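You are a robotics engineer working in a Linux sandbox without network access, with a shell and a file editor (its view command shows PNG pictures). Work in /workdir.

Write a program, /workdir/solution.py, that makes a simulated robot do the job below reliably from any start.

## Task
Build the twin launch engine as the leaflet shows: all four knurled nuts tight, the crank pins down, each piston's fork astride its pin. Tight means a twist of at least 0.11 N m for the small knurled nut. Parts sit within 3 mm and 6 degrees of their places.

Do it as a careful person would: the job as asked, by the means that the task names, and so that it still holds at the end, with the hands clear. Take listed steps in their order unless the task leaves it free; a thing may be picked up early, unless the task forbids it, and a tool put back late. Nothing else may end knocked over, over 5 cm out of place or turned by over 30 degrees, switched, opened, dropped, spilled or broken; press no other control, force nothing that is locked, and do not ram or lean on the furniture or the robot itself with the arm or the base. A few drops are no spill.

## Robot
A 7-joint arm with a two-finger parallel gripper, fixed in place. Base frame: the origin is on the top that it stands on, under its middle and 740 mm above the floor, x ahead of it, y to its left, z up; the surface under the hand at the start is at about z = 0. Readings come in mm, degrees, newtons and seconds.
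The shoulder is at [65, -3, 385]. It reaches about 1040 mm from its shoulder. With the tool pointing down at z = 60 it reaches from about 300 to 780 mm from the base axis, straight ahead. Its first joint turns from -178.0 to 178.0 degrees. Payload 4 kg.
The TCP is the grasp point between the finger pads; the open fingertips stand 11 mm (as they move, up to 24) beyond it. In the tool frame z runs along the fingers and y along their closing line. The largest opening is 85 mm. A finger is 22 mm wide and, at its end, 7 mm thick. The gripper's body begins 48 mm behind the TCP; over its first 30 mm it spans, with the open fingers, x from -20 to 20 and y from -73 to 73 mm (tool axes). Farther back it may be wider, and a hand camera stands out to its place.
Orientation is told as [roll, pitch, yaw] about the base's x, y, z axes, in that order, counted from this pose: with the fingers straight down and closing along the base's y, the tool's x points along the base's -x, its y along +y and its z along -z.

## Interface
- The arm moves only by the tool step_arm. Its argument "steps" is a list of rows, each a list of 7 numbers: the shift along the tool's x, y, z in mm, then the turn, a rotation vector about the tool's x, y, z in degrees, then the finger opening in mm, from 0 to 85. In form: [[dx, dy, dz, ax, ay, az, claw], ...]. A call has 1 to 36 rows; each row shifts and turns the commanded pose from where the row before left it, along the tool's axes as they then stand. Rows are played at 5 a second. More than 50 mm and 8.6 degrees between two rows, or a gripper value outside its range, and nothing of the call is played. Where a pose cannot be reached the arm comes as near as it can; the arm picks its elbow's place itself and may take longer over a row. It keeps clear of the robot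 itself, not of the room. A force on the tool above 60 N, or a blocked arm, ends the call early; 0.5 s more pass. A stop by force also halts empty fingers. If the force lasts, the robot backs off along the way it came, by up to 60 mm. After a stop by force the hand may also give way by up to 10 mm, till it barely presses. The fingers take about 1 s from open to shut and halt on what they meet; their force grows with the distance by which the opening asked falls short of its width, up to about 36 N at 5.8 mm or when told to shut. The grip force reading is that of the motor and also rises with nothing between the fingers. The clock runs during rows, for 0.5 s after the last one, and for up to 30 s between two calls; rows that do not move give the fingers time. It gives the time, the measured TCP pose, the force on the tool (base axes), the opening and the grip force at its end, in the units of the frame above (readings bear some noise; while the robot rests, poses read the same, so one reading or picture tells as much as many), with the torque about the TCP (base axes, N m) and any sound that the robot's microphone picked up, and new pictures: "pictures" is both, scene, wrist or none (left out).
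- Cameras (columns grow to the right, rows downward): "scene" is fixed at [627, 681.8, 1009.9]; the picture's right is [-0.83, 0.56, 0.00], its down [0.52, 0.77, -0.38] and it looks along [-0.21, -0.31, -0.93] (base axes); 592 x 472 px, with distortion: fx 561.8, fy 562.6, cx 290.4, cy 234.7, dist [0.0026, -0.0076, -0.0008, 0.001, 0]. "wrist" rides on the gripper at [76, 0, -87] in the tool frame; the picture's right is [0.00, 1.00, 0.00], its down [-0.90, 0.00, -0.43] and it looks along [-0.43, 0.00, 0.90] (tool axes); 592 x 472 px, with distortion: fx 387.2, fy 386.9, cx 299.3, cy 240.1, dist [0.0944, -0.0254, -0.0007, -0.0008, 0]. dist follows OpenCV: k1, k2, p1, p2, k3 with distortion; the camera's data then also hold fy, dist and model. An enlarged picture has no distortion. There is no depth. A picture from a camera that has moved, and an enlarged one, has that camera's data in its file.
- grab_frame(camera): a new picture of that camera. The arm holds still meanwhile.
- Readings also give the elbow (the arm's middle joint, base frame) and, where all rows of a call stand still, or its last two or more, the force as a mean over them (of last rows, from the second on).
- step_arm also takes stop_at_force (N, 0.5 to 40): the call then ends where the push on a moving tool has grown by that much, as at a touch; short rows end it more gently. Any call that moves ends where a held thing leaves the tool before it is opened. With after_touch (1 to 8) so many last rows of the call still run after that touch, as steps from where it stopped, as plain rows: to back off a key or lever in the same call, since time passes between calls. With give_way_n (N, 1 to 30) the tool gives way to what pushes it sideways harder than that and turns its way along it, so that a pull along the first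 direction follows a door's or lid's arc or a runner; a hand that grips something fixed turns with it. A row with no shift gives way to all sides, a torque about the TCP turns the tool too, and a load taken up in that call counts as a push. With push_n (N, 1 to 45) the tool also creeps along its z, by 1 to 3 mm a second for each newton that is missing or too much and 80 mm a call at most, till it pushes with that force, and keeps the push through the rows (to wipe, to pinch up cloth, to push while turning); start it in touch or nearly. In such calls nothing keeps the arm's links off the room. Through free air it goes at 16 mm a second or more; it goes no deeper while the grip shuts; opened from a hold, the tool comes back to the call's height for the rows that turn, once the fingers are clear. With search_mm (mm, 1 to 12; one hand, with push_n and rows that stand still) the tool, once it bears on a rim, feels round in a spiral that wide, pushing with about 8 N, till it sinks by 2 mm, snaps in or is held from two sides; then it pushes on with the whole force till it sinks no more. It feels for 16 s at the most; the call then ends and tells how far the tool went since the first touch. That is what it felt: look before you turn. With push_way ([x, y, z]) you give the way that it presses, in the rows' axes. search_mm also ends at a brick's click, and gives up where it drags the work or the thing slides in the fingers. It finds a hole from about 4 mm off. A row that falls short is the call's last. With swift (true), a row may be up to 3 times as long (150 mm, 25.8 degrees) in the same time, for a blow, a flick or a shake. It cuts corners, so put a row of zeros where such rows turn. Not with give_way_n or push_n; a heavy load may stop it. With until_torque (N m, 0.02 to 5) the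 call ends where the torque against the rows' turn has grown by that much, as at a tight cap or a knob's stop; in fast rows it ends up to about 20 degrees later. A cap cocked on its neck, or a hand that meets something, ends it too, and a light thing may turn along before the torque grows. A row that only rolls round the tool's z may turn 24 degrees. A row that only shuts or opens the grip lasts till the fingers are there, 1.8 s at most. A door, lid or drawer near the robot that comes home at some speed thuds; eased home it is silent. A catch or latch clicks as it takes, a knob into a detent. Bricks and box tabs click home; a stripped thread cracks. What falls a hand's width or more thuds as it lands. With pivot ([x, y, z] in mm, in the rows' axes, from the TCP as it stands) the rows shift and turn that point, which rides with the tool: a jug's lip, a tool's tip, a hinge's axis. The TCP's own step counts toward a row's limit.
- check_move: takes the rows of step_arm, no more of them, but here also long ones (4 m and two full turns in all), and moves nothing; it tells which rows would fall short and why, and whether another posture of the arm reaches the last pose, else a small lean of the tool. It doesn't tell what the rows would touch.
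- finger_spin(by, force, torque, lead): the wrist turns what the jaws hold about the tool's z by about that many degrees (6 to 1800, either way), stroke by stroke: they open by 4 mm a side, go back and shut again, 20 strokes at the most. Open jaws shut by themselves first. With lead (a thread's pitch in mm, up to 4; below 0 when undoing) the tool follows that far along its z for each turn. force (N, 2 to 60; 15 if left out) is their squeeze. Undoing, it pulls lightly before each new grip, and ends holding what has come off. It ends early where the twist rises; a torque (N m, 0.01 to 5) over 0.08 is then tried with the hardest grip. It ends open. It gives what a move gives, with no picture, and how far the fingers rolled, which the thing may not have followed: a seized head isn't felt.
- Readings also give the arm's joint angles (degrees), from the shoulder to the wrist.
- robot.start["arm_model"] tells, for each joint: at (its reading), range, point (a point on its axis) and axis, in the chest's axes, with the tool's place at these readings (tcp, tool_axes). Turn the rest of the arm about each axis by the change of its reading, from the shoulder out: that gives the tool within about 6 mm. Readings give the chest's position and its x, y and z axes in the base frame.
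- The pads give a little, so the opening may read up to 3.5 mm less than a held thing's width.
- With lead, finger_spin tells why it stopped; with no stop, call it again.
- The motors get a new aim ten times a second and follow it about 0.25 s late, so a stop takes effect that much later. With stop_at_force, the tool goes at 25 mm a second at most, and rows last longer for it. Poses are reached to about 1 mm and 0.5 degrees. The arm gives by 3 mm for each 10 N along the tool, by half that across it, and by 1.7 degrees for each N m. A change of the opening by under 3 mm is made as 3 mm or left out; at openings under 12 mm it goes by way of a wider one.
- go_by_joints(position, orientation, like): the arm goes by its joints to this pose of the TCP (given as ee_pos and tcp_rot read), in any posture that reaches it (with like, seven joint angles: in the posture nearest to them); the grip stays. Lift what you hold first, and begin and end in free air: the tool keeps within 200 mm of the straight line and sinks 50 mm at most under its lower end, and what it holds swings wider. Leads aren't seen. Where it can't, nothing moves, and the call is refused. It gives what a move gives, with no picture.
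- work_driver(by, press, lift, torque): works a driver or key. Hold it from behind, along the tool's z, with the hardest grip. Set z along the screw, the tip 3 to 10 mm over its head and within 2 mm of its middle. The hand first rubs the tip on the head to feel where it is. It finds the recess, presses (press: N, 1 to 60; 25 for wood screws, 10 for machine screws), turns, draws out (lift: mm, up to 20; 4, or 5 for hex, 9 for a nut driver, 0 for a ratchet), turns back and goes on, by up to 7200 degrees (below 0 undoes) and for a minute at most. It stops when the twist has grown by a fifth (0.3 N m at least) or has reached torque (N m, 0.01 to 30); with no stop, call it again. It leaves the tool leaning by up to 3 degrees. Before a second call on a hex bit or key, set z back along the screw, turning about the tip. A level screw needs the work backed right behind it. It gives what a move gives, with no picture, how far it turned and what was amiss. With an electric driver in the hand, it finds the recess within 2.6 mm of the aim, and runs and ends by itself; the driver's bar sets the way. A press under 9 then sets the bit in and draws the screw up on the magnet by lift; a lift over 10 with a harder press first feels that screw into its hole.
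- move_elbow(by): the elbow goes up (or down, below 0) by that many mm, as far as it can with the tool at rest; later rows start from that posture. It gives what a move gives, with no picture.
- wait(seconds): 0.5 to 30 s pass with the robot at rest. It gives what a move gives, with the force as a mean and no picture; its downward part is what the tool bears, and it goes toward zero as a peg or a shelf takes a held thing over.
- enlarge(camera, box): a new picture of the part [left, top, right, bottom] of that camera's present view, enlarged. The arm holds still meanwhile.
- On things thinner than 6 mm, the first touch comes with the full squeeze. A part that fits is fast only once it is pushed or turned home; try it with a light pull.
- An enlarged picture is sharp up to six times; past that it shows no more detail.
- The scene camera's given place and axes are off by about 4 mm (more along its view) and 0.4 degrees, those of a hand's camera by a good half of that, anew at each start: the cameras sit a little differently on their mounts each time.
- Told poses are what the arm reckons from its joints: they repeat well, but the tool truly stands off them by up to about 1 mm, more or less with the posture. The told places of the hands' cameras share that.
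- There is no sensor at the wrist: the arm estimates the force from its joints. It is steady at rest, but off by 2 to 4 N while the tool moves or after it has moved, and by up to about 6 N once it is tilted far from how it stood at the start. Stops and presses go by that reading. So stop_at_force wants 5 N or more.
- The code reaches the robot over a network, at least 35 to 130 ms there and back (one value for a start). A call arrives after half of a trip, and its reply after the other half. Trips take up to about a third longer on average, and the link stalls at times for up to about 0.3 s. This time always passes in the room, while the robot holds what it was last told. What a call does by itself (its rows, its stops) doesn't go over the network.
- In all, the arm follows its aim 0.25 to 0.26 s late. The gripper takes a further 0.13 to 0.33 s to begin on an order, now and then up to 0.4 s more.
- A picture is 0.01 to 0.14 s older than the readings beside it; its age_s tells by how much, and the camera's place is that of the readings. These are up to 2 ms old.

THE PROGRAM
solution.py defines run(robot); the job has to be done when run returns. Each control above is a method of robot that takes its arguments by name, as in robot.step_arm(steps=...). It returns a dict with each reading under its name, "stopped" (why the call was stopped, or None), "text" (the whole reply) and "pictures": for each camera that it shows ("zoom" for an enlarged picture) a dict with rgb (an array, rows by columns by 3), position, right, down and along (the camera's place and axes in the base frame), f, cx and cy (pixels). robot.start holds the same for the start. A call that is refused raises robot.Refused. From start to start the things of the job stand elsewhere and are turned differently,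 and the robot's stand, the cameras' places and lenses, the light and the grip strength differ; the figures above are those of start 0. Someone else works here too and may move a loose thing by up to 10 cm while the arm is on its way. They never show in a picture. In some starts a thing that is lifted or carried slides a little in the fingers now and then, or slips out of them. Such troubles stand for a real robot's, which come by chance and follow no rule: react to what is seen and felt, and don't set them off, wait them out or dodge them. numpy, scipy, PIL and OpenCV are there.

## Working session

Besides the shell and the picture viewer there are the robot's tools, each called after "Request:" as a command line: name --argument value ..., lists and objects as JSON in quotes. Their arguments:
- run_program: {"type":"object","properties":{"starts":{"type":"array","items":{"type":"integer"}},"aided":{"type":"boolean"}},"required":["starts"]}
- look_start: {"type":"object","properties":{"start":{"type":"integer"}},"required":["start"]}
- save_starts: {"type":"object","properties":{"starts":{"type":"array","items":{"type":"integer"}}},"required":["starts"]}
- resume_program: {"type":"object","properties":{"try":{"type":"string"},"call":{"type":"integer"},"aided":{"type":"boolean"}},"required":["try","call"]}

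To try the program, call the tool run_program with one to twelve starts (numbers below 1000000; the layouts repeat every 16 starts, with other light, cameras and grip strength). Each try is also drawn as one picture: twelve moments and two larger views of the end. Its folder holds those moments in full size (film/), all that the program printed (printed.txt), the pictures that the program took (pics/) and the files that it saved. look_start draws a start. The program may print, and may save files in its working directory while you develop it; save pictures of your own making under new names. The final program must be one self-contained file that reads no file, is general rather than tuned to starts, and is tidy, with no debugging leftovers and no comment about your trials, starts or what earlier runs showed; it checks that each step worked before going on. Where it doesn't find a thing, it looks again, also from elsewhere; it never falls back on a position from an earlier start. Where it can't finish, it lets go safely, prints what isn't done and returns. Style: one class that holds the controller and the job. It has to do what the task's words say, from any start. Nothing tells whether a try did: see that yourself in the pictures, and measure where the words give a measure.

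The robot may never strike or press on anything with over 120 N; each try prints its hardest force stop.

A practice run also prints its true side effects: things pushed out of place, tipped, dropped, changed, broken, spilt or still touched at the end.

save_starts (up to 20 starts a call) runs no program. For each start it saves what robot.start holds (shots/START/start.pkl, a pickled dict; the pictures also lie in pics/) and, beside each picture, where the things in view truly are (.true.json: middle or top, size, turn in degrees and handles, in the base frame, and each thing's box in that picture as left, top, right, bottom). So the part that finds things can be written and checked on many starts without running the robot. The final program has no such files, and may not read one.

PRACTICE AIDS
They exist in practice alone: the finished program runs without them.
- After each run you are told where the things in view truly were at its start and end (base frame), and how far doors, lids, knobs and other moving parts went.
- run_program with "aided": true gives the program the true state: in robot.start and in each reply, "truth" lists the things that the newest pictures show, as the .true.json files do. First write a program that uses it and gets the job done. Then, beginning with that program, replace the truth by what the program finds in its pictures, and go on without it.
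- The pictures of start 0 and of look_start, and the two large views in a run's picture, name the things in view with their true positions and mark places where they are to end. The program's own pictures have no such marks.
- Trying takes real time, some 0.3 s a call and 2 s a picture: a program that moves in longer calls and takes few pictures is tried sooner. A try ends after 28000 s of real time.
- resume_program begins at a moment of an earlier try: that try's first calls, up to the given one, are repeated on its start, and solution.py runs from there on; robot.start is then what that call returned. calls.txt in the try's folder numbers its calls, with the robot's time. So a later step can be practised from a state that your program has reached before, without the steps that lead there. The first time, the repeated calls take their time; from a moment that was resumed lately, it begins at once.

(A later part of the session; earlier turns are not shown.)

```bash
cd /workdir; cat src/70_job.py
```

```text
    # ------------------------------------------------------------ planning grips

    def standoff(self, thing, tool):
        """How far the tool backs off along itself till its fingertips are clear of a part."""
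        return fingertip(20) + 12 - within(tool, carry(thing.pose, thing.shape.edges))[:, 2].min()

    def rate_pick(self, thing, tool, width):
        """The cost and the opening for taking a part at a tool pose, or None."""
        closed = hand_shape(round(width))
        least = self.hand_room(tool, width, thing)
        if least < 0.6 or distance(thing.shape, within(thing.pose, carry(tool, closed.probes))).min() < -0.9:
            return None
        reached = self.posture(tool)
        back = self.standoff(thing, tool)
        if not reached or not self.posture(tool @ shift(0, 0, -back)) or not postures(shift(0, 0, 25) @ tool):
            return None
        options = []
        for spare in (12, 7, 4):
            opening = min(width + spare, FULL_OPENING)
            room = least
            for step in np.linspace(0, back, 2 + int(back / 12)):
                if room > 0.5:
                    room = min(room, self.hand_room(tool @ shift(0, 0, -step), opening))
            if room > 0.5:
                options.append((reached[0] + 2.5 / room, opening))
                if room > min(least, spare / 2) - 1:
                    break
        return min(options, default=None)

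    def fitting(self, thing, seat, grasp, width):
        """The cost and the part's pose on the engine for the handiest way to fit what is so held, or None."""
        options = []
        back = -self.way_to(seat) * (seat.entries[0] + 12)
        poses = shift(0, 0, seat.proud) @ seat.pose @ PARTS[seat.kind].alike
        tools = self.bed.pose @ poses @ inverse(grasp)
        tilts, slants = tilt_of(tools), tilt_of(tools @ CAMERA)
        for number in np.flatnonzero((tilts < tilts.min() + 5) & (slants < 58)):
            tool = tools[number]
            reached = self.posture(tool)
            if reached and self.posture(shift(*back) @ tool):
                room = self.hand_room(tool, width + 6, thing)
                for clear in (shift(*back / 2) @ tool, shift(*back) @ tool, tool @ shift(0, 0, -20)):
                    if room > 0.5:
                        room = min(room, self.hand_room(clear, width + 3, thing))
                if room > 0.5:
                    awkward = tilts[number] / 25 + (max(0, slants[number] - 30) / 25) ** 2 + abs(reached[1][6]) / 200
                    options.append((reached[0] + awkward + 1.5 / room, poses[number]))
        return min(options, key=lambda option: option[0], default=None)

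    def restings(self, kind, grasp, width):
        """Ways to set down what is so held: costs, and tool poses over the origin of a level top."""
        hand, options = hand_shape(round(min(width + 6, FULL_OPENING))), []
        for tool in [FINGERS_DOWN @ turn(Y, tilt) for tilt in range(-65, 66, 5)]:
            points = carry(tool @ grasp, SHAPES[kind].edges)
            tool = shift(*-points.mean(0)[:2], -points[:, 2].min()) @ tool
            drop = max(0, 1.2 - (carry(tool, hand.probes)[:, 2] - hand.room).min())
            lean = lean_of(kind, tool @ grasp)
            options += [(cost + 1.5 * abs(lean - wanted) / spare + drop / 2 + tilt_of(tool) / 60,
                         shift(0, 0, drop) @ tool)
                        for wanted, spare, cost in PARTS[kind].rests if abs(lean - wanted) <= spare and drop < 4]
        return sorted(options, key=lambda option: option[0])

    def eased(self, thing, grip, tool, trials):
        """The room and the pose that random trials find near a cramped grip, which may end a little askew."""
        contact, tip, random = carry(tool, grip.contact), fingertip(grip.width), np.random.default_rng(0)
        axis, best = thing.pose[:3, 2], Record(room=-np.inf, tool=tool, width=grip.width, askew=0)
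        for size in np.r_[0, np.geomspace(1, 0.15, trials)]:
            twist, (dx, dz) = random.normal(0, 9 * size, 3), random.normal(0, 2 * size, 2)
            trial = shift(*contact) @ turn(twist, 1) @ shift(*-contact) @ best.tool @ shift(dx, 0, dz)
            x, _, z = within(trial, contact)
            askew = (abs(90 - angle_between(trial[:3, 1], axis)) if PARTS[thing.kind].round
                     else angle_between(trial[:3, 1], tool[:3, 1]))
            if abs(x) < 9 and grip.contact[2] - 3 < z < min(grip.contact[2] + 3, tip - 1.5) and askew * grip.width < 170:
                room = min(reach_left(trial) / 5, self.hand_room(trial, grip.width, thing),
                           self.hand_room(trial, grip.width + 5)) - askew / 25
                if room > best.room:
                    best = Record(room=room, tool=trial, width=grip.width, askew=askew)
        return best

    @staticmethod
    def choices(thing):
        """The grips on a part that are within reach and not too slanted, the plainest first."""
        part = PARTS[thing.kind]
        tools = thing.pose @ part.alike[:, None] @ np.array([grip.pose for grip in part.grips])
        priors = tilt_of(tools) / 30 + 3 * np.abs(tools[..., 2, 1]) + [grip.cost for grip in part.grips]
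        usable = (tilt_of(tools) < 68) & (reach_left(tools) > 0)
        usable[1:, [grip.single for grip in part.grips]] = False
        return sorted((Record(prior=priors[alike, number], number=number, grip=part.grips[number], tool=tools[alike, number])
                       for alike, number in np.argwhere(usable)), key=lambda choice: choice.prior)

    def best_grip(self, thing, choices, seat=None):
        """The handiest of the grips that can put a part on a seat or, with no seat given, set it down."""
        sequels, found = {}, []
        for choice in choices:
            grip, number = choice.grip, choice.number
            if choice.prior > min([plan.cost - 1 for plan in found] + [20]) or len(found) > 40:
                break
            if sequels.get(number, True) is None:
                continue
            if not hasattr(choice, "rated"):
                choice.rated = self.rate_pick(thing, choice.tool, grip.width)
            if choice.rated and number not in sequels:
                grasp = inverse(grip.pose)
                sequels[number] = (self.fitting(thing, seat, grasp, grip.width) if seat else
                                   next(iter(self.restings(thing.kind, grasp, grip.width)), None))
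            if choice.rated and sequels[number]:
                found.append(Record(cost=choice.prior + choice.rated[0] + sequels[number][0], tool=choice.tool,
                                    width=grip.width, opening=choice.rated[1], direct=seat is not None))
        return min(found, key=lambda plan: plan.cost, default=None)

    def cramped_grip(self, thing, choices):
        """Any grip that gets a part out of a tight spot."""
        roomiest = sorted(choices[::1 + len(choices) // 400], key=lambda c: -self.eased(thing, c.grip, c.tool, 0).room)
        for plan in sorted((self.eased(thing, c.grip, c.tool, 500) for c in roomiest[:6]), key=lambda plan: -plan.room):
            rated = self.rate_pick(thing, plan.tool, plan.width)
            if rated:
                plan.cost, plan.opening, plan.direct = *rated, False
                return plan
        return None

    def plan(self, thing, seat):
        """The best grip on a part: one that can fit it, or else one that can set it down more handily."""
        choices = self.choices(thing)
        return self.best_grip(thing, choices, seat) or self.best_grip(thing, choices) or self.cramped_grip(thing, choices)

    # ------------------------------------------------------------ taking and letting go

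    def reach(self, goal):
        """Travels to a pose; one that it cannot get to is left out of the next plans."""
        if not self.travel(goal):
            self.barred.append(goal)
            raise InterruptedError("the arm found no free way")

    def grip(self, thing, tool, width, opening):
        """Shuts the fingers on a part, at a tool pose that a last look corrects."""
        grip = inverse(thing.pose) @ tool
        back = shift(0, 0, -self.standoff(thing, tool))
        self.set_claw(opening)
        self.reach(tool @ back)
        view = self.snap_thing(thing, 6)
        seen = judge([view], thing.shape, thing.pose, self.others(thing), self.wood, leeway((3, 3, 0.01), 0.01), COARSE)
        log("  pre", seen.score, seen.colour, seen.pose[:3, 3] - thing.pose[:3, 3])
        if seen.worth < 0.17 or length(seen.pose[:3, 3] - thing.pose[:3, 3]) > 3:
            self.lose(thing, "is no longer where it was")
        goal = seen.pose @ grip @ inverse(view.tool) @ self.tool
        if self.move(goal, 5, stop_at_force=12):
            self.set_claw(0)
            self.width = width
            log("  closed", self.opening, width, self.reply["finger_force"])
            if self.grip_holds():
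                self.held, self.grasp = thing, inverse(grip)
                return
            self.set_claw(opening)
        self.move(goal @ back)
        raise InterruptedError(f"the fingers did not get hold of the {thing.kind}")

    def lift(self):
        """Lifts the held part clear of the holder or the place that it stood in."""
        thing = self.held
        stowed = self.room(carry(shift(0, 0, 12) @ thing.pose, thing.shape.points)).min() < 2
        if not self.move(shift(0, 0, 22 + 10 * stowed) @ self.aim, 3, stop_at_force=25):
            raise InterruptedError(f"the {thing.kind} is caught on something")
        self.look_in_hand()

    def look_in_hand(self):
        """Measures how the held part sits in the fingers, where it may have slid. Tells whether it could."""
        thing = self.held
        view = self.snap_thing(thing, 8)
        pads, tip = leeway((3, 0.3, 3), (0.6, 8, 0.6), view.tool[:3, :3]), shift(0, 0, fingertip(self.width) - 4)
        slides = sorted(grid([0, -5, 5], [0, 5, 10], [0, -8, 8, -20, 20]), key=lambda slide: length(slide / (5, 5, 8)))
        best = None
        for x, z, angle in slides:
            start = view.tool @ tip @ shift(x, 0, z) @ turn(Y, angle) @ inverse(tip) @ self.grasp
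            found = judge([view], thing.shape, start, self.others(thing), self.wood, pads, COARSE)
            best = found if best is None or found.worth > 1.1 * best.worth else best
            if best.worth > 0.42:
                break
        grasp = inverse(view.tool) @ best.pose
        log("  hand", self.opening, best.score, best.colour, (x, z, angle), grasp[:3, 3] - self.grasp[:3, 3], turn_vector(grasp[:3, :3] @ self.grasp[:3, :3].T))
        if best.worth > 0.2:
            self.grasp = grasp
        thing.pose = view.tool @ self.grasp
        return best.worth > 0.2

    def let_go(self):
        """Opens the fingers and backs away from the part."""
        thing, self.held = self.held, None
        thing.pose = self.tool @ self.grasp
        spare = next((s for s in (14, 10) if self.hand_room(self.tool, self.width + s, thing) > 1), 6)
        self.set_claw(self.width + spare)
        self.move(self.aim @ shift(0, 0, -self.standoff(thing, self.aim)), 8)

    def parking(self, seat):
        """A tool pose for setting the held part down on the board, handy for its seat if one is given, or None."""
        thing, radius = self.held, self.held.shape.radius
        places = carry(self.kit, grid(np.arange(-340, 341, 15), np.arange(-160, 91, 15), [BOARD_TOP]))
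        edge = -solid_distance(box("", 370, (-190, 120), 500), within(self.kit, places))
        free = np.min([edge] + [distance(t.shape, within(t.pose, places + height * Z))
                                for t in self.others(thing) if t.kind != "board" for height in (5, 40)], 0)
        costs = (60 / np.maximum(free - 0.8 * radius, 1) + np.abs(length(places[:, :2] - SHOULDER[:2]) - 480) / 150
                 + length(places - self.tool[:3, 3]) / 600)
        restings = self.restings(thing.kind, self.grasp, self.width)[:3]
        options = [(costs[place] + cost, shift(*places[place]) @ turn(Z, yaw) @ resting)
                   for place in np.argsort(costs)[:60:3] for cost, resting in restings for yaw in range(0, 360, 30)]
        rated = []
        for cost, tool in sorted(options, key=lambda option: option[0]):
            reached = self.posture(tool)
            if (reached and self.room(carry(tool @ self.grasp, thing.shape.points) + 4 * Z).min() > 3
                    and min(self.hand_room(tool @ shift(0, 0, -back), self.width + 8) for back in (0, 20, 40)) > 0.5):
                lying = self.new_thing(thing.kind, tool @ self.grasp)
                sequel = seat and self.best_grip(lying, self.choices(lying), seat)
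                rated.append((cost + reached[0] + (sequel.cost if sequel else 12), tool))
            if len(rated) > 12:
                break
        return min(rated, key=lambda option: option[0], default=(0, None))[1]

    def set_down(self, seat=None):
        """Puts the held part on a free piece of the board."""
        tool, before, edges = self.parking(seat), self.grasp, self.held.shape.edges
        log("  park", tool is not None and within(self.kit, tool[:3, 3]), tool is not None and lean_of(self.held.kind, tool @ self.grasp))
        if tool is None:
            raise InterruptedError(f"there is no room to set the {self.held.kind} down")
        self.reach(shift(0, 0, 25) @ tool)
        self.look_in_hand()
        sunk = carry(tool @ before, edges)[:, 2].min() - carry(tool @ self.grasp, edges)[:, 2].min()
        if self.move(shift(0, 0, sunk + 4) @ tool, 6, stop_at_force=8):
            self.move(shift(0, 0, sunk) @ tool, 1, stop_at_force=6)
        self.let_go()

    # ------------------------------------------------------------ fitting

    def way_to(self, seat):
        return self.bed.pose[:3, :3] @ seat.way

    def engine_shape(self, things):
        """One shape, in the engine's frame, for some of the things that make up the engine."""
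        return make_shape([Record(**{**vars(solid), "pose": inverse(self.bed.pose) @ thing.pose @ solid.pose})
                           for thing in things for solid in thing.shape.solids + thing.shape.holes], 1.3)

    def find_engine(self):
        """Measures anew where the bed, which is loose on the board, stands."""
        views, points = [], carry(self.bed.pose, self.bed.shape.points)
        for _ in range(3):
            if self.look_at(points, 300, views, self.bed):
                views.append(self.snap_thing(self.bed, 15))
        level = leeway((10, 10, 0.01), (0.01, 0.01, 4))
        found = max((fit(views, self.bed.shape, shift(*offset) @ self.bed.pose, self.others(self.bed), level, (6, *COARSE))
                     for offset in grid([-8, 0, 8], [-8, 0, 8], [0])), key=lambda result: result.score)
        log("  engine", found.score, within(self.kit, found.pose[:3, 3]), turn_vector(found.pose[:3, :3] @ self.kit[:3, :3].T))
        if found.score < 0.25:
            raise InterruptedError("the engine bed could not be measured")
        pose = shift(*found.pose[:3, 3]) @ turn(Z, np.degrees(np.arctan2(found.pose[1, 0], found.pose[0, 0])))
        for thing in self.things:
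            if thing.seat:
                thing.pose = pose @ inverse(self.bed.pose) @ thing.pose
        self.bed.pose, self.engine_lost = pose, False

    def sight_engine(self, seat):
        """The engine's pose, going by the parts around a seat as the camera now sees them."""
        engine, guides = self.bed.pose, [thing for kind in seat.guides for thing in self.fitted(kind)]
        view = self.snap(carry(engine @ shift(*seat.pose[:2, 3], seat.mouth), grid([-55, 55], [-45, 45], [-25, 0])))
        others = [thing for thing in self.things if not any(thing is guide for guide in guides)]
        found = fit([view], self.engine_shape(guides), engine, others, leeway((2, 2, 0.005), 0.01), (3, *FINE))
        log("  guide", found.score, found.extent, within(engine, found.pose[:3, 3]))
        if found.score < 0.22 or length(found.pose[:2, 3] - engine[:2, 3]) > 2.5:
            self.engine_lost = True
            raise InterruptedError("the engine is not where it was")
        return found.pose

    def line_up(self, seat, place):
        """The tool pose that puts the held part on its seat, going by what the camera sees of both."""
        if not self.look_in_hand():
            raise InterruptedError(f"it cannot be seen how the {seat.kind} is held")
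        pose = self.sight_engine(seat) @ place
        if PARTS[seat.kind].round:
            pose = nearest_alike(seat.kind, pose, self.held.pose)
        elif seat.kind == "crank":
            _, y, z = self.held.pose[:3, 2] @ pose[:3, :3]
            pose = pose @ turn(X, np.degrees(np.arctan2(-y, z)))
        return pose @ inverse(self.held.pose) @ self.tool

    def push(self, goal, way, depth, stride):
        """Pushes the held part on till it is depth before its place. Tells how far before its place it is."""
        for force in (7, 12):
            if self.move(shift(*-way * depth) @ goal, stride, stop_at_force=force):
                break
            log("  stop", within(goal, self.tool[:3, 3]), self.reply["ft_force"])
            if (goal[:3, 3] - self.tool[:3, 3]) @ way < max(depth, 0) + 1:
                break
        return (goal[:3, 3] - self.tool[:3, 3]) @ way

    def slide_on(self, seat, place, feel):
        """Takes the held part past its guides, feeling for them if need be. Tells whether it went home."""
        way, goal = self.way_to(seat), self.line_up(seat, place)
        for entry in seat.entries:
            if self.push(goal, way, entry + 3, 4) > entry + 6:
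                return False
            goal = self.line_up(seat, place)
            self.move(shift(*-way * (entry + 2)) @ goal, 2, stop_at_force=12)
            past = max(entry - 6, 1)
            if self.push(goal, way, past, 1.2) > past + 2.5:
                if not feel:
                    return False
                self.call("step_arm", steps=[[0] * 7] * 3, push_n=8, search_mm=3, push_way=(way @ self.tool[:3, :3]).tolist())
                self.aim = self.tool
                goal = shift(*way * ((goal[:3, 3] - self.tool[:3, 3]) @ way)) @ self.tool
        self.push(goal, way, 2, 2.5)
        short = self.push(goal, way, -3, 1)
        log("  home", seat.kind, short, within(goal, self.tool[:3, 3]), self.reply["ft_force"])
        return short < np.clip(entry / 3, 3.5, 6)

    def insert(self, seat, place):
        """Brings the held part to its seat and pushes it home, or else draws it back."""
        way, home = self.way_to(seat), False
        self.reach(shift(*-way * (seat.entries[0] + 12)) @ self.bed.pose @ place @ inverse(self.grasp))
        start = self.aim[:3, 3]
        self.former.append(self.new_thing(seat.kind, self.bed.pose @ place))
        try:
            home = self.slide_on(seat, place, self.held.failures > 1)
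        finally:
            if self.held and not home:
                self.move(shift(*way * ((start - self.aim[:3, 3]) @ way)) @ self.aim, 3, stop_at_force=25)
        if not home:
            raise InterruptedError(f"the {seat.kind} did not go home")

    def sight(self, thing):
        """A fit of a part close to the hand, which also tells where it is in the tool's frame."""
        view = self.snap_thing(thing, 7)
        found = judge([view], thing.shape, thing.pose, self.others(thing), self.wood, leeway(2, 3), COARSE)
        found.in_tool = inverse(view.tool) @ found.pose
        return found

    def turn_nut(self, angle, strokes):
        """Turns the nut between the fingers in strokes, following its thread."""
        rows = angle // 24
        stroke = ([[0, 0, 0, 0, 0, 0, 0]] + [[0, 0, 0.1 * (row % 2), 0, 0, 24, 0] for row in range(rows)]
                  + [[0, 0, 0, 0, 0, 0, self.claw]] + [[0, 0, 0, 0, 0, -24, self.claw]] * rows)
        if not self.call("step_arm", steps=stroke * strokes)["stopped"]:
            self.aim = self.aim @ shift(0, 0, 0.1 * (rows // 2) * strokes)

    def tighten(self, nut, seat):
        """Runs a nut down its stud with the tool on the stud's axis, and tightens it."""
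        hold = shift(0, 0, fingertip(17) - 1)
        tools = [shift(*nut.pose[:3, 3] + 18 * Z) @ hold @ turn(Z, yaw) @ FINGERS_DOWN for yaw in range(0, 360, 15)]
        upright = min(tools, key=lambda tool: abs(postures(tool)[0][1][6] - 96) if postures(tool) else np.inf)
        self.set_claw(26)
        self.reach(upright)
        tight = False
        for number in range(12):
            seen = self.sight(nut)
            height = seen.pose[2, 3] - seat.pose[2, 3]
            log("  nut", seen.score, height, seen.in_tool[:3, 3], self.reply["ft_force"])
            if seen.worth < 0.17:
                self.move(shift(0, 0, 18) @ self.aim)
                self.lose(nut, "is no longer on its stud")
            nut.pose = seen.pose
            if tight:
                break
            self.move(hold @ frame(carry(self.tool, seen.in_tool[:3, 3]), upright[:3, :3]), 5, stop_at_force=10)
            if height > 2.6 and number < 6:
                self.turn_nut(192, 2)
            else:
                tight = "twist" in str(self.call("finger_spin", by=800, lead=PITCH, torque=0.12)["stopped"])
                self.aim = self.tool
                if tight:
                    self.turn_nut(72, 2)
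            nut.pose[2, 3] = self.tool[2, 3] - hold[2, 3]
        self.move(shift(0, 0, 18) @ self.aim)
        if not tight or height > 3.5:
            raise InterruptedError("the nut did not get tight")
        nut.pose = self.bed.pose @ seat.pose

    def true_crank(self):
        """Slides and rolls the crank by its sleeve till it lies centred with its pins down."""
        crank, seat = self.fitted("crank")[0], SEATS[0]
        for _ in range(6):
            self.set_claw(FULL_OPENING)
            views = self.close_views(crank)
            engine = fit(views, self.bed.shape, self.bed.pose, self.others(self.bed), leeway((2, 2, 0.005), 0.01)).pose
            bearings = leeway((3, 0.01, 0.01), (20, 0.01, 0.01), engine[:3, :3])
            found = max((fit(views, crank.shape, engine @ seat.pose @ turn(X, roll), self.others(crank), bearings, COARSE)
                         for roll in range(0, 360, 30)), key=lambda result: result.score)
            place = inverse(engine @ seat.pose) @ found.pose
            crank.pose = self.bed.pose @ seat.pose @ place
            slid, roll = place[0, 3], np.degrees(np.arctan2(place[2, 1], place[1, 1]))
            log("  crank", found.score, slid, roll)
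            if found.score < 0.25:
                break
            if abs(slid) < 1 and abs(roll) < 3:
                return
            half = np.clip(roll / 2, -30, 30)
            poses = [[self.bed.pose @ seat.pose @ shift(x, 0, 0) @ turn(X, lean) @ turn(Z, yaw) @ FINGERS_DOWN
                      @ shift(0, 0, 4 - fingertip(20)) for x, lean in ((slid, half), (0, -half))] for yaw in (0, 180)]
            poses = [pair for pair in poses if all(map(self.posture, pair))]
            if not poses:
                break
            first, last = min(poses, key=lambda pair: self.posture(pair[0])[0])
            self.grip(crank, first, 19.8, 32)
            pivot, steps = shift(0, 0, fingertip(20) - 4), 1 + int(abs(half) / 3)
            start = self.aim @ pivot
            for share in np.linspace(0, 1, steps + 1)[1:]:
                axis = self.bed.pose[:3, 0]
                self.move(frame(start[:3, 3] - share * slid * axis, (turn(axis, -2 * half * share) @ start)[:3, :3])
                          @ inverse(pivot), 10)
            self.let_go()
        raise InterruptedError("the crank could not be set with its pins down")

    # ------------------------------------------------------------ the job

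    def fetch(self, seat):
        """Picks up a part for a seat. Tells whether the grip is meant to fit it."""
        if not self.loose(seat.kind) or self.last_seen is not None:
            self.look_for_missing()
        if not self.loose(seat.kind):
            raise InterruptedError(f"no {seat.kind} was found")
        thing = min(self.loose(seat.kind), key=lambda t: (t.failures, length(t.pose[:3, 3] - self.kit[:3, 3])))
        self.set_claw(FULL_OPENING)
        self.inspect(thing)
        plan = self.plan(thing, seat)
        log("plan", plan and (plan.cost, plan.direct, plan.width, plan.opening, angle_between(plan.tool[:3, 2], -Z)))
        thing.failures += 1
        if plan is None:
            raise InterruptedError(f"the {thing.kind} cannot be gripped where it lies")
        self.grip(thing, plan.tool, plan.width, plan.opening)
        thing.failures = 0
        self.lift()
        return plan.direct

    def sits(self, thing, place, views):
        """Whether the pictures show a part at its place, and not just near it."""
        there, near = (judge(views, thing.shape, start, self.others(thing), self.wood, leeway(2, 3), reaches)
                       for start, reaches in ((place, FINE), (thing.pose, COARSE)))
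        best = there if there.worth > 0.88 * near.worth else near
        off, askew = misfit(thing.kind, best.pose, place)
        log("  sits", best.worth, best.colour, best.pose[:3, 3] - place[:3, 3], off, askew, there.worth, near.worth, best.extent)
        return best.worth > 0.2 and off < 3.5 and (askew < 6 or thing.kind == "crank")

    def fit_part(self, seat):
        """Puts a part on a seat, or at least sets it down so that it can be gripped more handily."""
        if not self.held and not self.fetch(seat):
            return self.set_down(seat)
        thing, place = self.held, shift(0, 0, seat.proud) @ seat.pose
        thing.failures += 1
        chosen = self.fitting(thing, seat, self.grasp, self.width) if thing.failures < 4 else None
        if chosen is None:
            thing.failures = 0
            return self.set_down(seat)
        self.insert(seat, chosen[1])
        self.let_go()
        thing.failures = 0
        view = self.snap_thing(thing, 7)
        if not self.sits(thing, self.sight_engine(seat) @ place, [view]):
            self.set_claw(FULL_OPENING)
            if not self.sits(thing, self.bed.pose @ place, self.close_views(thing)):
                raise InterruptedError(f"the {seat.kind} does not sit right")
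        thing.seat, thing.pose, self.barred = seat, self.bed.pose @ place, []

    def step(self, seat):
        """Works at a step of the leaflet. Tells whether it is done."""
        if self.engine_lost:
            self.find_engine()
        if not self.on_seat(seat):
            self.fit_part(seat)
        thing = self.on_seat(seat)
        if thing and seat.kind == "nut":
            self.tighten(thing, seat)
        if thing and seat.kind in ("crank", "wheel"):
            self.true_crank()
        return thing is not None

    def on_seat(self, seat):
        return next((thing for thing in self.things if thing.seat is seat), None)

    def attempt(self, action, *arguments):
        """Tries an action once. Tells whether it ran through and did not say that it is unfinished."""
        try:
            return action(*arguments) is not False
        except (InterruptedError, self.robot.Refused) as trouble:
            log("TROUBLE", trouble)
            self.trouble = str(trouble)
            return False

    def persist(self, times, action, *arguments):
        return any(self.attempt(action, *arguments) for _ in range(times))

    def misplaced(self):
        """The fitted parts that a last look from three sides does not show on their seats."""
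        views, points = [], np.vstack([carry(t.pose, t.shape.points) for t in self.things if t.seat])
        self.set_claw(FULL_OPENING)
        for _ in range(3):
            if self.look_at(points, 330, views):
                self.call("wait", seconds=0.5)
                views.append(self.snap(points))
        engine = fit(views, self.bed.shape, self.bed.pose, self.others(self.bed), leeway((2, 2, 0.005), 0.3), COARSE).pose
        return [t.kind for t in self.things if t.seat and not self.sits(t, engine @ t.seat.pose, views)]

    def stand_back(self):
        """Lets go of what is still held, on the board if it can, and takes the hand clear."""
        if self.held and not self.persist(3, lambda: self.set_down() if self.held else None):
            self.move(shift(0, 0, -self.aim[2, 3]) @ self.aim, 5, stop_at_force=6)
            self.let_go()
        self.move(self.raised(self.aim, 400))

    def build(self):
        """Does the whole job, and prints what is not done."""
        undone = list(SEATS)
        if self.persist(3, self.find_kit) and self.persist(3, self.survey):
            while undone and self.persist(12, self.step, undone[0]):
                undone.pop(0)
        if undone:
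            print(f"Not done, because {self.trouble}:", ", ".join(seat.kind for seat in undone))
        else:
            self.attempt(lambda: print("Out of place at the last look:", ", ".join(self.misplaced()) or "nothing"))
        self.persist(2, self.stand_back)


def run(robot):
    EngineBuilder(robot).build()
```

```bash
cd /workdir; cat src/10_head.py src/50_arm.py
```

```text
"""Builds the twin launch engine: finds each part with the cameras, plans a grip and fits it.

Lengths are in mm, angles in degrees, poses are 4 x 4 matrices in the robot's base frame.
"""
import itertools
from functools import lru_cache
from types import SimpleNamespace as Record

import cv2
import numpy as np
from scipy import ndimage
from scipy.linalg import block_diag
from scipy.spatial.transform import Rotation

X, Y, Z = np.eye(3)
BOTH = (-1, 1)


# ---------------------------------------------------------------- poses

def shift(*vector):
    pose = np.eye(4)
    pose[:3, 3] = vector
    return pose


def turn(axis, angle):
    pose = np.eye(4)
    pose[:3, :3] = cv2.Rodrigues(np.asarray(axis, float) * np.radians(angle))[0]
    return pose


def frame(position, axes):
    pose = shift(*position)
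    pose[:3, :3] = axes
    return pose


def inverse(pose):
    return frame(-pose[:3, 3] @ pose[:3, :3], pose[:3, :3].T)


def carry(pose, points):
    return np.asarray(points) @ pose[:3, :3].T + pose[:3, 3]


def within(pose, points):
    return (np.asarray(points) - pose[:3, 3]) @ pose[:3, :3]


def turn_vector(axes):
    return np.degrees(Rotation.from_matrix(axes).as_rotvec())


def nudged(pose, step):
    """The pose shifted by step[:3] and turned about its origin by step[3:] (radians)."""
    return frame(pose[:3, 3] + step[:3], cv2.Rodrigues(np.array(step[3:], float))[0] @ pose[:3, :3])


def length(vectors):
    return np.linalg.norm(vectors, axis=-1)


def unit(vectors):
    return vectors / (length(vectors)[..., None] + 1e-12)


def angle_between(a, b):
    return np.degrees(np.arccos(np.clip(np.dot(a, b), -1, 1)))


def tilt_of(poses):
    """How far the z axes of poses are from pointing straight down."""
    return np.degrees(np.arccos(np.clip(-poses[..., 2, 2], -1, 1)))


def grid(*ranges):
    return np.stack(np.meshgrid(*ranges, indexing="ij"), -1).reshape(-1, len(ranges))


# ---------------------------------------------------------------- solids

def rod(colour, radius, low, high, at=(0, 0), axis=2, bevel=0.0):
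    """A cylinder along one axis. The colour "hole" cuts; a bevel below 0 is a countersink."""
    axes = np.roll(np.eye(3), axis + 1, 0)
    return Record(colour=colour, round=True, bevel=bevel, pose=frame(axes @ [*at, (low + high) / 2], axes),
                  half=np.array([radius, radius, abs(high - low) / 2]))


def box(colour, x, y, z, pose=np.eye(4)):
    """A block. Each extent is a (low, high) pair or a half width."""
    ends = np.array([e if isinstance(e, tuple) else (-e, e) for e in (x, y, z)], float)
    return Record(colour=colour, round=False, bevel=0.0, pose=pose @ shift(*ends.mean(1)),
                  half=np.abs(ends[:, 1] - ends[:, 0]) / 2)


def solid_distance(solid, points):
    local = np.abs(within(solid.pose, points))
    if solid.round:
        a, b = np.hypot(local[..., 0], local[..., 1]) - solid.half[0], local[..., 2] - solid.half[2]
        plain = np.hypot(np.maximum(a, 0), np.maximum(b, 0)) + np.minimum(np.maximum(a, b), 0)
        return np.maximum(plain, (a + b + solid.bevel) * 0.707) if solid.bevel > 0 else plain
    local -= solid.half
    return length(np.maximum(local, 0)) + np.minimum(local.max(-1), 0)


def distance(shape, points):
    """Signed distance from a shape's surface."""
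    result = np.min([solid_distance(s, points) for s in shape.solids], 0)
    for hole in shape.holes:
        result = np.maximum(result, -solid_distance(hole, points))
    return result


def ray_span(solid, origins, ways, shrink):
    """Where rays enter and leave a solid; they miss where the first exceeds the second."""
    start, way = within(solid.pose, origins).T, (ways @ solid.pose[:3, :3]).T + 1e-9
    half = (solid.half - shrink)[:, None]
    a, b = (-half - start) / way, (half - start) / way
    low, high = np.minimum(a, b), np.maximum(a, b)
    if not solid.round:
        return low.max(0), high.min(0)
    square = way[0] ** 2 + way[1] ** 2
    middle = -(start[0] * way[0] + start[1] * way[1]) / square
    root = np.sqrt(np.maximum(middle ** 2 - (start[0] ** 2 + start[1] ** 2 - half[0] ** 2) / square, 0))
    return np.maximum(low[2], middle - root), np.minimum(high[2], middle + root)


def hidden(shape, points, eye, swell=0.0):
    """Which points the shape hides from the eye."""
    ways = eye - points
    far = length(ways)
    ways = ways / far[:, None]
    result = np.zeros(len(points), bool)
    low, high = ray_span(shape.bounds, points, ways, -swell - 0.1)
    near = np.flatnonzero(np.minimum(high, far) > np.maximum(low, 0))
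    if len(near):
        points, ways, far = points[near], ways[near], far[near]
        gaps = [ray_span(h, points, ways, swell - 0.15) for h in shape.holes]
        for solid in shape.solids:
            low, high = ray_span(solid, points, ways, 0.1 + solid.bevel / 2 - swell)
            low, high = np.maximum(low, 0), np.minimum(high, far)
            hit = high > low + 0.05
            for enter, leave in gaps:
                hit &= (enter > low + 0.9) | (leave < high - 0.9)
            result[near] |= hit
    return result


def spread(half, step):
    count = max(1, round(2 * half / step))
    return ((np.arange(count) + 0.5) / count * 2 - 1) * half


def ring(radius, step):
    angles = np.linspace(0.05, 2 * np.pi + 0.05, max(8, int(2 * np.pi * radius / step)), endpoint=False)
    return np.c_[np.cos(angles), np.sin(angles), 0 * angles]


def solid_edges(solid, step):
    """Points on a solid's sharp edges, and the edges' directions."""
    half, bevel, found = solid.half, solid.bevel, []
    if solid.round:
        rims = {(half[0] - bevel, half[2]), (half[0], half[2] - abs(bevel))}
        for (radius, height), side in itertools.product(sorted(rims), BOTH):
            out = ring(radius, step)
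            found.append((out * radius + side * height * Z, np.cross(Z, out)))
    else:
        for axis, a, b in itertools.product(range(3), BOTH, BOTH):
            points = np.roll(grid(spread(half[axis], step) / half[axis], [a], [b]), axis, 1) * half
            found.append((points, np.tile(np.eye(3)[axis], (len(points), 1))))
    points, ways = map(np.vstack, zip(*found))
    return carry(solid.pose, points), ways @ solid.pose[:3, :3].T


def solid_skin(solid, step):
    """Points spread over a solid's faces."""
    half = solid.half
    if solid.round:
        found = [ring(half[0], step) * half[0] + z * Z for z in spread(half[2], step)]
        found += [ring(r, step) * r + side * half[2] * Z for side in BOTH
                  for r in spread(half[0] / 2, step) + half[0] / 2]
    else:
        found = [grid(*[[-h, h] if i == axis else spread(h, step) for i, h in enumerate(half)])
                 for axis in range(3)]
    return carry(solid.pose, np.vstack(found))


def make_shape(items, step=1.0):
    """A body of solids and holes, with the samples that sight and clearance checks need."""
    shape = Record(solids=[s for s in items if s.colour != "hole"],
                   holes=[s for s in items if s.colour == "hole"], step=step)
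    points, ways = map(np.vstack, zip(*[solid_edges(s, step) for s in items]))
    keep = distance(shape, points) > -0.12
    keep &= np.min([solid_distance(s, points) for s in shape.solids], 0) < 0.12
    keep &= distance(shape, points) < 0.12
    shape.edges, shape.ways = points[keep], ways[keep]
    shape.flanks = np.array([[*carry(s.pose, z * Z), *(side * s.pose[:3, 2]), s.half[0]]
                             for s in shape.solids if s.round for side in BOTH
                             for z in spread(s.half[2] - s.bevel, step)]).reshape(-1, 7)
    skins = [solid_skin(s, 2.5 * step) for s in shape.solids]
    colours = np.concatenate([[s.colour] * len(p) for s, p in zip(shape.solids, skins)])
    keep = np.abs(distance(shape, np.vstack(skins))) < 0.1
    shape.skin, shape.colours = np.vstack(skins)[keep], colours[keep]
    shape.normals = unit(np.transpose([distance(shape, shape.skin + way) - distance(shape, shape.skin - way)
                                       for way in 0.1 * np.eye(3)]))
    shape.points = np.vstack([shape.skin, shape.edges[::2]])
    shape.bounds = box("", *zip(shape.edges.min(0), shape.edges.max(0)))
    shape.middle = shape.bounds.pose[:3, 3]
    shape.radius = length(shape.edges - shape.middle).max()
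    return shape


def outline(shape, eyes, every=1):
    """Edge and contour points, their directions and whether they show, for each of the eyes."""
    eyes = np.reshape(eyes, (-1, 1, 3))
    flanks = shape.flanks[::every | 1]
    centre, axis, radius = flanks[:, :3], flanks[:, 3:6], flanks[:, 6:]
    away = eyes - centre
    away -= axis * (away * axis).sum(-1, keepdims=True)
    sine = np.minimum(radius / (length(away)[..., None] + 1e-9), 1)
    away = unit(away)
    contour = centre + radius * (sine * away + np.sqrt(1 - sine ** 2) * np.cross(axis, away))
    edges = shape.edges[::every | 1]
    points = np.concatenate([np.broadcast_to(edges, (len(eyes), *edges.shape)), contour], 1)
    shows = ~hidden(shape, points.reshape(-1, 3), np.repeat(eyes[:, 0], points.shape[1], 0))
    shows = shows.reshape(points.shape[:2])
    shows[:, len(edges):] &= sine[..., 0] < 0.9
    return points, np.vstack([shape.ways[::every | 1], axis]), shows



class EngineBuilder:
    """The controller and the job."""

    def __init__(self, robot):
        self.robot = robot
        self.take_in(robot.start)
        self.aim = self.tool
        self.claw = FULL_OPENING
        self.mount = np.eye(4)
        self.kit = self.bed = self.wood = self.held = self.grasp = self.width = None
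        self.things = [self.new_thing("stand", np.eye(4))]
        self.last_seen = None
        self.former, self.decoys, self.barred = [], [], []
        self.engine_lost, self.trouble = False, "it could not be gripped handily"

    @staticmethod
    def new_thing(kind, pose, shape=None):
        return Record(kind=kind, shape=shape or SHAPES[kind], pose=pose, seat=None, failures=0)

    def others(self, thing):
        return [other for other in self.things if other is not thing and other is not self.held]

    def loose(self, kind=None):
        return [t for t in self.things if t.kind in PARTS and t.seat is None and kind in (None, t.kind)]

    def fitted(self, kind):
        return [t for t in self.things if t.kind == kind and (t.seat or kind == "bed")]

    # ------------------------------------------------------------ the arm

    def take_in(self, reply):
        self.reply = reply
        axes = Rotation.from_euler("xyz", reply["tcp_rot"], degrees=True).as_matrix()
        self.tool = frame(reply["ee_pos"], axes) @ FINGERS_DOWN
        self.joints = np.array(reply["joint angles"], float)
        self.opening = float(reply["opening"])

    def call(self, control, **arguments):
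        """Calls a control of the robot. Losing the held part interrupts whatever was going on."""
        self.take_in(getattr(self.robot, control)(**arguments))
        if self.reply["stopped"]:
            self.aim = self.tool
        if self.held:
            self.held.pose = self.tool @ self.grasp
            if "left the tool" in self.reply["text"] or not self.grip_holds():
                log("  slip", self.opening, self.reply["finger_force"], within(self.kit, self.held.pose[:3, 3]))
                self.lose(self.held, "slipped out of the fingers")
        return self.reply

    def grip_holds(self):
        return -4.5 < self.opening - self.width < 3

    def rows_to(self, goal, stride):
        """Rows of step_arm for a straight move, and where they end: shifts go by tenths of a mm."""
        start = pose = self.aim
        way, swing = goal[:3, 3] - start[:3, 3], turn_vector(start[:3, :3].T @ goal[:3, :3])
        count = int(max(1, np.ceil(length(way) / stride), np.ceil(length(swing) / min(8, 1 + stride / 3))))
        rows = []
        for share in np.linspace(0, 1, count + 1)[1:]:
            step = np.round(within(pose, start[:3, 3] + share * way), 1)
            twist = np.round(turn_vector(pose[:3, :3].T @ (start @ turn(swing, share))[:3, :3]), 2)
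            rows.append([*step.tolist(), *twist.tolist(), self.claw])
            pose = pose @ shift(*step) @ turn(twist, 1)
        return rows, pose

    def move(self, goal, stride=20, **options):
        """Moves the tool straight to a pose. Tells whether it got there without a stop."""
        rows, end = self.rows_to(goal, stride)
        for first in range(0, len(rows), 36):
            reply = self.call("step_arm", steps=rows[first:first + 36], **options)
            if reply["stopped"] or "out of reach" in reply["text"]:
                self.aim = self.tool
                return False
        self.aim = end
        return True

    def set_claw(self, opening):
        self.claw = float(np.clip(opening, 0, FULL_OPENING))
        self.call("step_arm", steps=[[0, 0, 0, 0, 0, 0, self.claw]] * 3)

    def hand(self, tool):
        return self.new_thing("hand", tool, hand_shape(round(self.opening)))

    # ------------------------------------------------------------ room to move

    def room(self, points, skip=None, most=40.0):
        """Each point's distance from the mat, the walls and the known things."""
        result = np.minimum(points[:, 2], most)
        if self.kit is not None:
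            result = np.minimum(result, (WALLS - within(self.kit, points)[:, :2]).min(1))
        low, high = points.min(0) - most, points.max(0) + most
        for thing in self.others(skip):
            middle = carry(thing.pose, thing.shape.middle)
            if length(np.clip(middle, low, high) - middle) < thing.shape.radius:
                local = within(thing.pose, points)
                near = np.flatnonzero(solid_distance(thing.shape.bounds, local) < result)
                if len(near):
                    result[near] = np.minimum(result[near], distance(thing.shape, local[near]))
        return result

    def hand_room(self, tool, opening, skip=None):
        shape = hand_shape(round(min(opening, FULL_OPENING)))
        return (self.room(carry(tool, shape.probes), skip, 20.0) - shape.room).min()

    def arm_room(self, joints):
        elbow, wrist, tool = arm_links(joints)
        spine = np.vstack([np.linspace(elbow, wrist, 8), np.linspace(wrist, carry(tool, -230 * Z), 3)])
        return self.room(spine, most=80.0).min() - 50

    def posture(self, tool):
        """The cost and the joint angles of the handiest posture for a pose, or None."""
        if any(length(tool[:3, 3] - pose[:3, 3]) < 30 and (tool * pose)[:3, :3].sum() > 2.95 for pose in self.barred):
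            return None
        return next((found for found in postures(tool) if self.arm_room(found[1]) > 5), None)

    def load_points(self):
        """Points on the hand and on what it holds, in the tool's frame."""
        points = hand_shape(round(self.opening)).probes[::3]
        return np.vstack([points, carry(self.grasp, self.held.shape.points[::4])]) if self.held else points

    def line_is_clear(self, start, goal):
        """Whether a straight move keeps clear, or at least comes no nearer to things than its ends."""
        points, way = self.load_points(), goal[:3, 3] - start[:3, 3]
        rooms = [self.room(carry(start, points) + share * way, most=8.0).min()
                 for share in np.linspace(0, 1, 2 + int(length(way) / 15))]
        return min(rooms) > min(5, rooms[0] - 0.5, rooms[-1] - 0.5)

    def swing_is_clear(self, start, first, last):
        """Whether hand, load and arm keep well clear on a joint move from a tool pose."""
        points, origin = self.load_points(), arm_links(first)[2][:3, 3]
        floor = 95 if length(arm_links(last)[2][:3, 3] - origin) > 90 else 30
        least = min(0, self.arm_room(first) - 2)
        for share in np.linspace(0, 1, 4 + int(np.abs(last - first).max() / 5)):
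            joints = first + share * (last - first)
            placed = carry(arm_links(joints)[2], points) + (start[:3, 3] - origin) * (1 - share)
            if placed[:, 2].min() < floor or self.room(placed, most=16.0).min() < 15 or self.arm_room(joints) < least:
                return False
        return True

    def swing(self, goal, joints, halvings=2):
        """A joint move. One that the robot refuses as too wide is made in halves."""
        angles = Rotation.from_matrix((goal @ FINGERS_DOWN)[:3, :3]).as_euler("xyz", degrees=True)
        try:
            reply = self.call("go_by_joints", position=goal[:3, 3].tolist(), orientation=angles.tolist(),
                              like=joints.tolist())
        except self.robot.Refused:
            log("  ref", halvings, self.joints.round(), joints.round())
            half = (self.joints + joints) / 2
            return (halvings > 0 and self.swing_is_clear(self.tool, self.joints, joints)
                    and self.swing(arm_links(half)[2], half, halvings - 1) and self.swing(goal, joints, halvings - 1))
        if reply["stopped"]:
            raise InterruptedError("the arm met something on its way")
        self.aim = goal
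        return True

    def raised(self, tool, height):
        """The pose lifted to a height, and drawn in or out as far as the arm needs for that."""
        if tool[2, 3] > height - 5:
            return tool
        inward = unit((SHOULDER - tool[:3, 3]) * (1, 1, 0))
        for drawn in (0, 30, -30, 60, -60, 100, 150):
            lifted = shift(*(drawn * inward + (height - tool[2, 3]) * Z)) @ tool
            if postures(lifted) and self.line_is_clear(tool, lifted):
                return lifted
        return tool

    def travel(self, goal):
        """Takes the tool to a pose in free air: up as far as needed, across, and down.

        Where no single joint move gets across, it goes by way of a posture high over the table.
        """
        final = self.posture(goal)
        routes = [(None, height) for height in (0, 120, 150, 180, 210, 250, 290, 340)]
        routes += itertools.product((0.5, 0, 1, None), (150, 250, 340, 420))
        refusals = 0
        for detour, height in routes if final else ():
            up, over = self.raised(self.aim, height), self.raised(goal, height)
            first, last = (min((q for _, q in postures(tool)), key=lambda q: length(q - near), default=near)
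                           for tool, near in ((up, self.joints), (over, final[1])))
            stops = [(up, self.joints if up is self.aim else first), (over, last)]
            if detour is not None:
                x, y, _ = (1 - detour) * up[:3, 3] + detour * over[:3, 3] - SHOULDER
                high = np.array([np.degrees(np.arctan2(y, x)), 15, 0, 85, 0, 75, (first[6] + last[6]) / 2])
                stops.insert(1, (arm_links(high)[2], high))
            if all(self.swing_is_clear(*start, end[1]) for start, end in zip(stops, stops[1:])):
                if up is not self.aim and not self.move(up):
                    return False
                if all(self.swing_is_clear(self.tool, self.joints, q) and self.swing(tool, q) for tool, q in stops[1:]):
                    return over is goal or self.move(goal)
                refusals += 1
                if refusals > 3:
                    break
        return False

    # ------------------------------------------------------------ looking

    def snap(self, points=None, camera="wrist"):
        """An enlarged picture that holds the points, or the camera's whole view."""
        lens = self.robot.start["pictures"][camera]
        size = np.array(lens["rgb"].shape[1::-1])
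        low, high = np.zeros(2), size
        if points is not None:
            eye = Record(pose=self.tool @ CAMERA @ self.mount, f=lens["f"], centre=np.array([lens["cx"], lens["cy"]]))
            pixels = np.clip(project(eye, points), 0, size)
            half = size / 2 * np.clip(((np.ptp(pixels, axis=0) + 16) / size).max(), 1 / 6, 1)
            middle = np.clip((pixels.min(0) + pixels.max(0)) / 2, half, size - half)
            low, high = middle - half, middle + half
        picture = self.robot.enlarge(camera=camera, box=[int(edge) for edge in (*low, *high)])["pictures"]["zoom"]
        if camera != "wrist":
            return make_view(picture)
        view = make_view(picture, self.mount)
        view.tool = view.told @ inverse(CAMERA)
        view.blockers = [self.hand(view.tool)]
        return view

    def snap_thing(self, thing, margin=5.0):
        """A picture of a thing, taken once the arm has come to rest."""
        self.call("wait", seconds=0.5)
        points = carry(thing.pose, thing.shape.edges)
        return self.snap(np.vstack([points + margin * side * way for side in BOTH for way in (X, Y)]))

    def eye_poses(self, eye, target, yaws=range(0, 360, 30)):
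        """Tool poses, with their costs, that have the camera at a place and the target in its clear view."""
        outward = unit((eye - SHOULDER) * (1, 1, 0))
        for lean, yaw in itertools.product((0, 15, -15, 30, 45), yaws):
            camera = frame(eye, (turn(np.cross(outward, Z), lean) @ turn(Z, yaw) @ FINGERS_DOWN @ CAMERA)[:3, :3])
            right, down, along = within(camera, target)
            if along > 0 and abs(right) < 0.3 * along and -0.3 * along < down < 0.15 * along:
                yield abs(lean) / 40 + np.hypot(right, down) / along, camera @ inverse(CAMERA)

    def go_to_best(self, options):
        """Travels to the handiest of some tool poses, each given with a cost of its own."""
        rated = []
        for cost, tool in sorted(options, key=lambda option: option[0]):
            reached = self.posture(tool)
            if reached and self.hand_room(tool, self.opening) > 12:
                rated.append((cost + reached[0] + np.abs(reached[1] - self.joints).max() / 300, tool))
            if len(rated) > 12:
                break
        return any(self.travel(tool) for _, tool in sorted(rated, key=lambda option: option[0])[:3])

    def look_from(self, eye, target, yaws=range(0, 360, 30)):
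        return self.go_to_best(self.eye_poses(eye, target, yaws))

    def look_at(self, points, far, earlier=(), skip=None):
        """Brings the camera to where it sees the points well, and from a side unlike the earlier views'."""
        target, options = points.mean(0), []
        points = points[::1 + len(points) // 40]
        for slant, heading, extra in itertools.product((22, 38, 8), range(0, 360, 30), (0, 70)):
            way = carry(turn(Z, heading) @ turn(Y, slant), Z)
            eye = target + (far + extra) * way
            unseen = blocked(Record(pose=shift(*eye), blockers=[]), points, self.others(skip)).mean()
            like = sum(max(0, 1 - angle_between(way, unit(view.pose[:3, 3] - target)) / 45) for view in earlier)
            options += [(cost + 5 * unseen + 5 * like + extra / 100 + abs(slant - 25) / 40, tool)
                        for cost, tool in self.eye_poses(eye, target, [heading + 180, heading + 90, heading - 90, heading])]
        return self.go_to_best(options)
```

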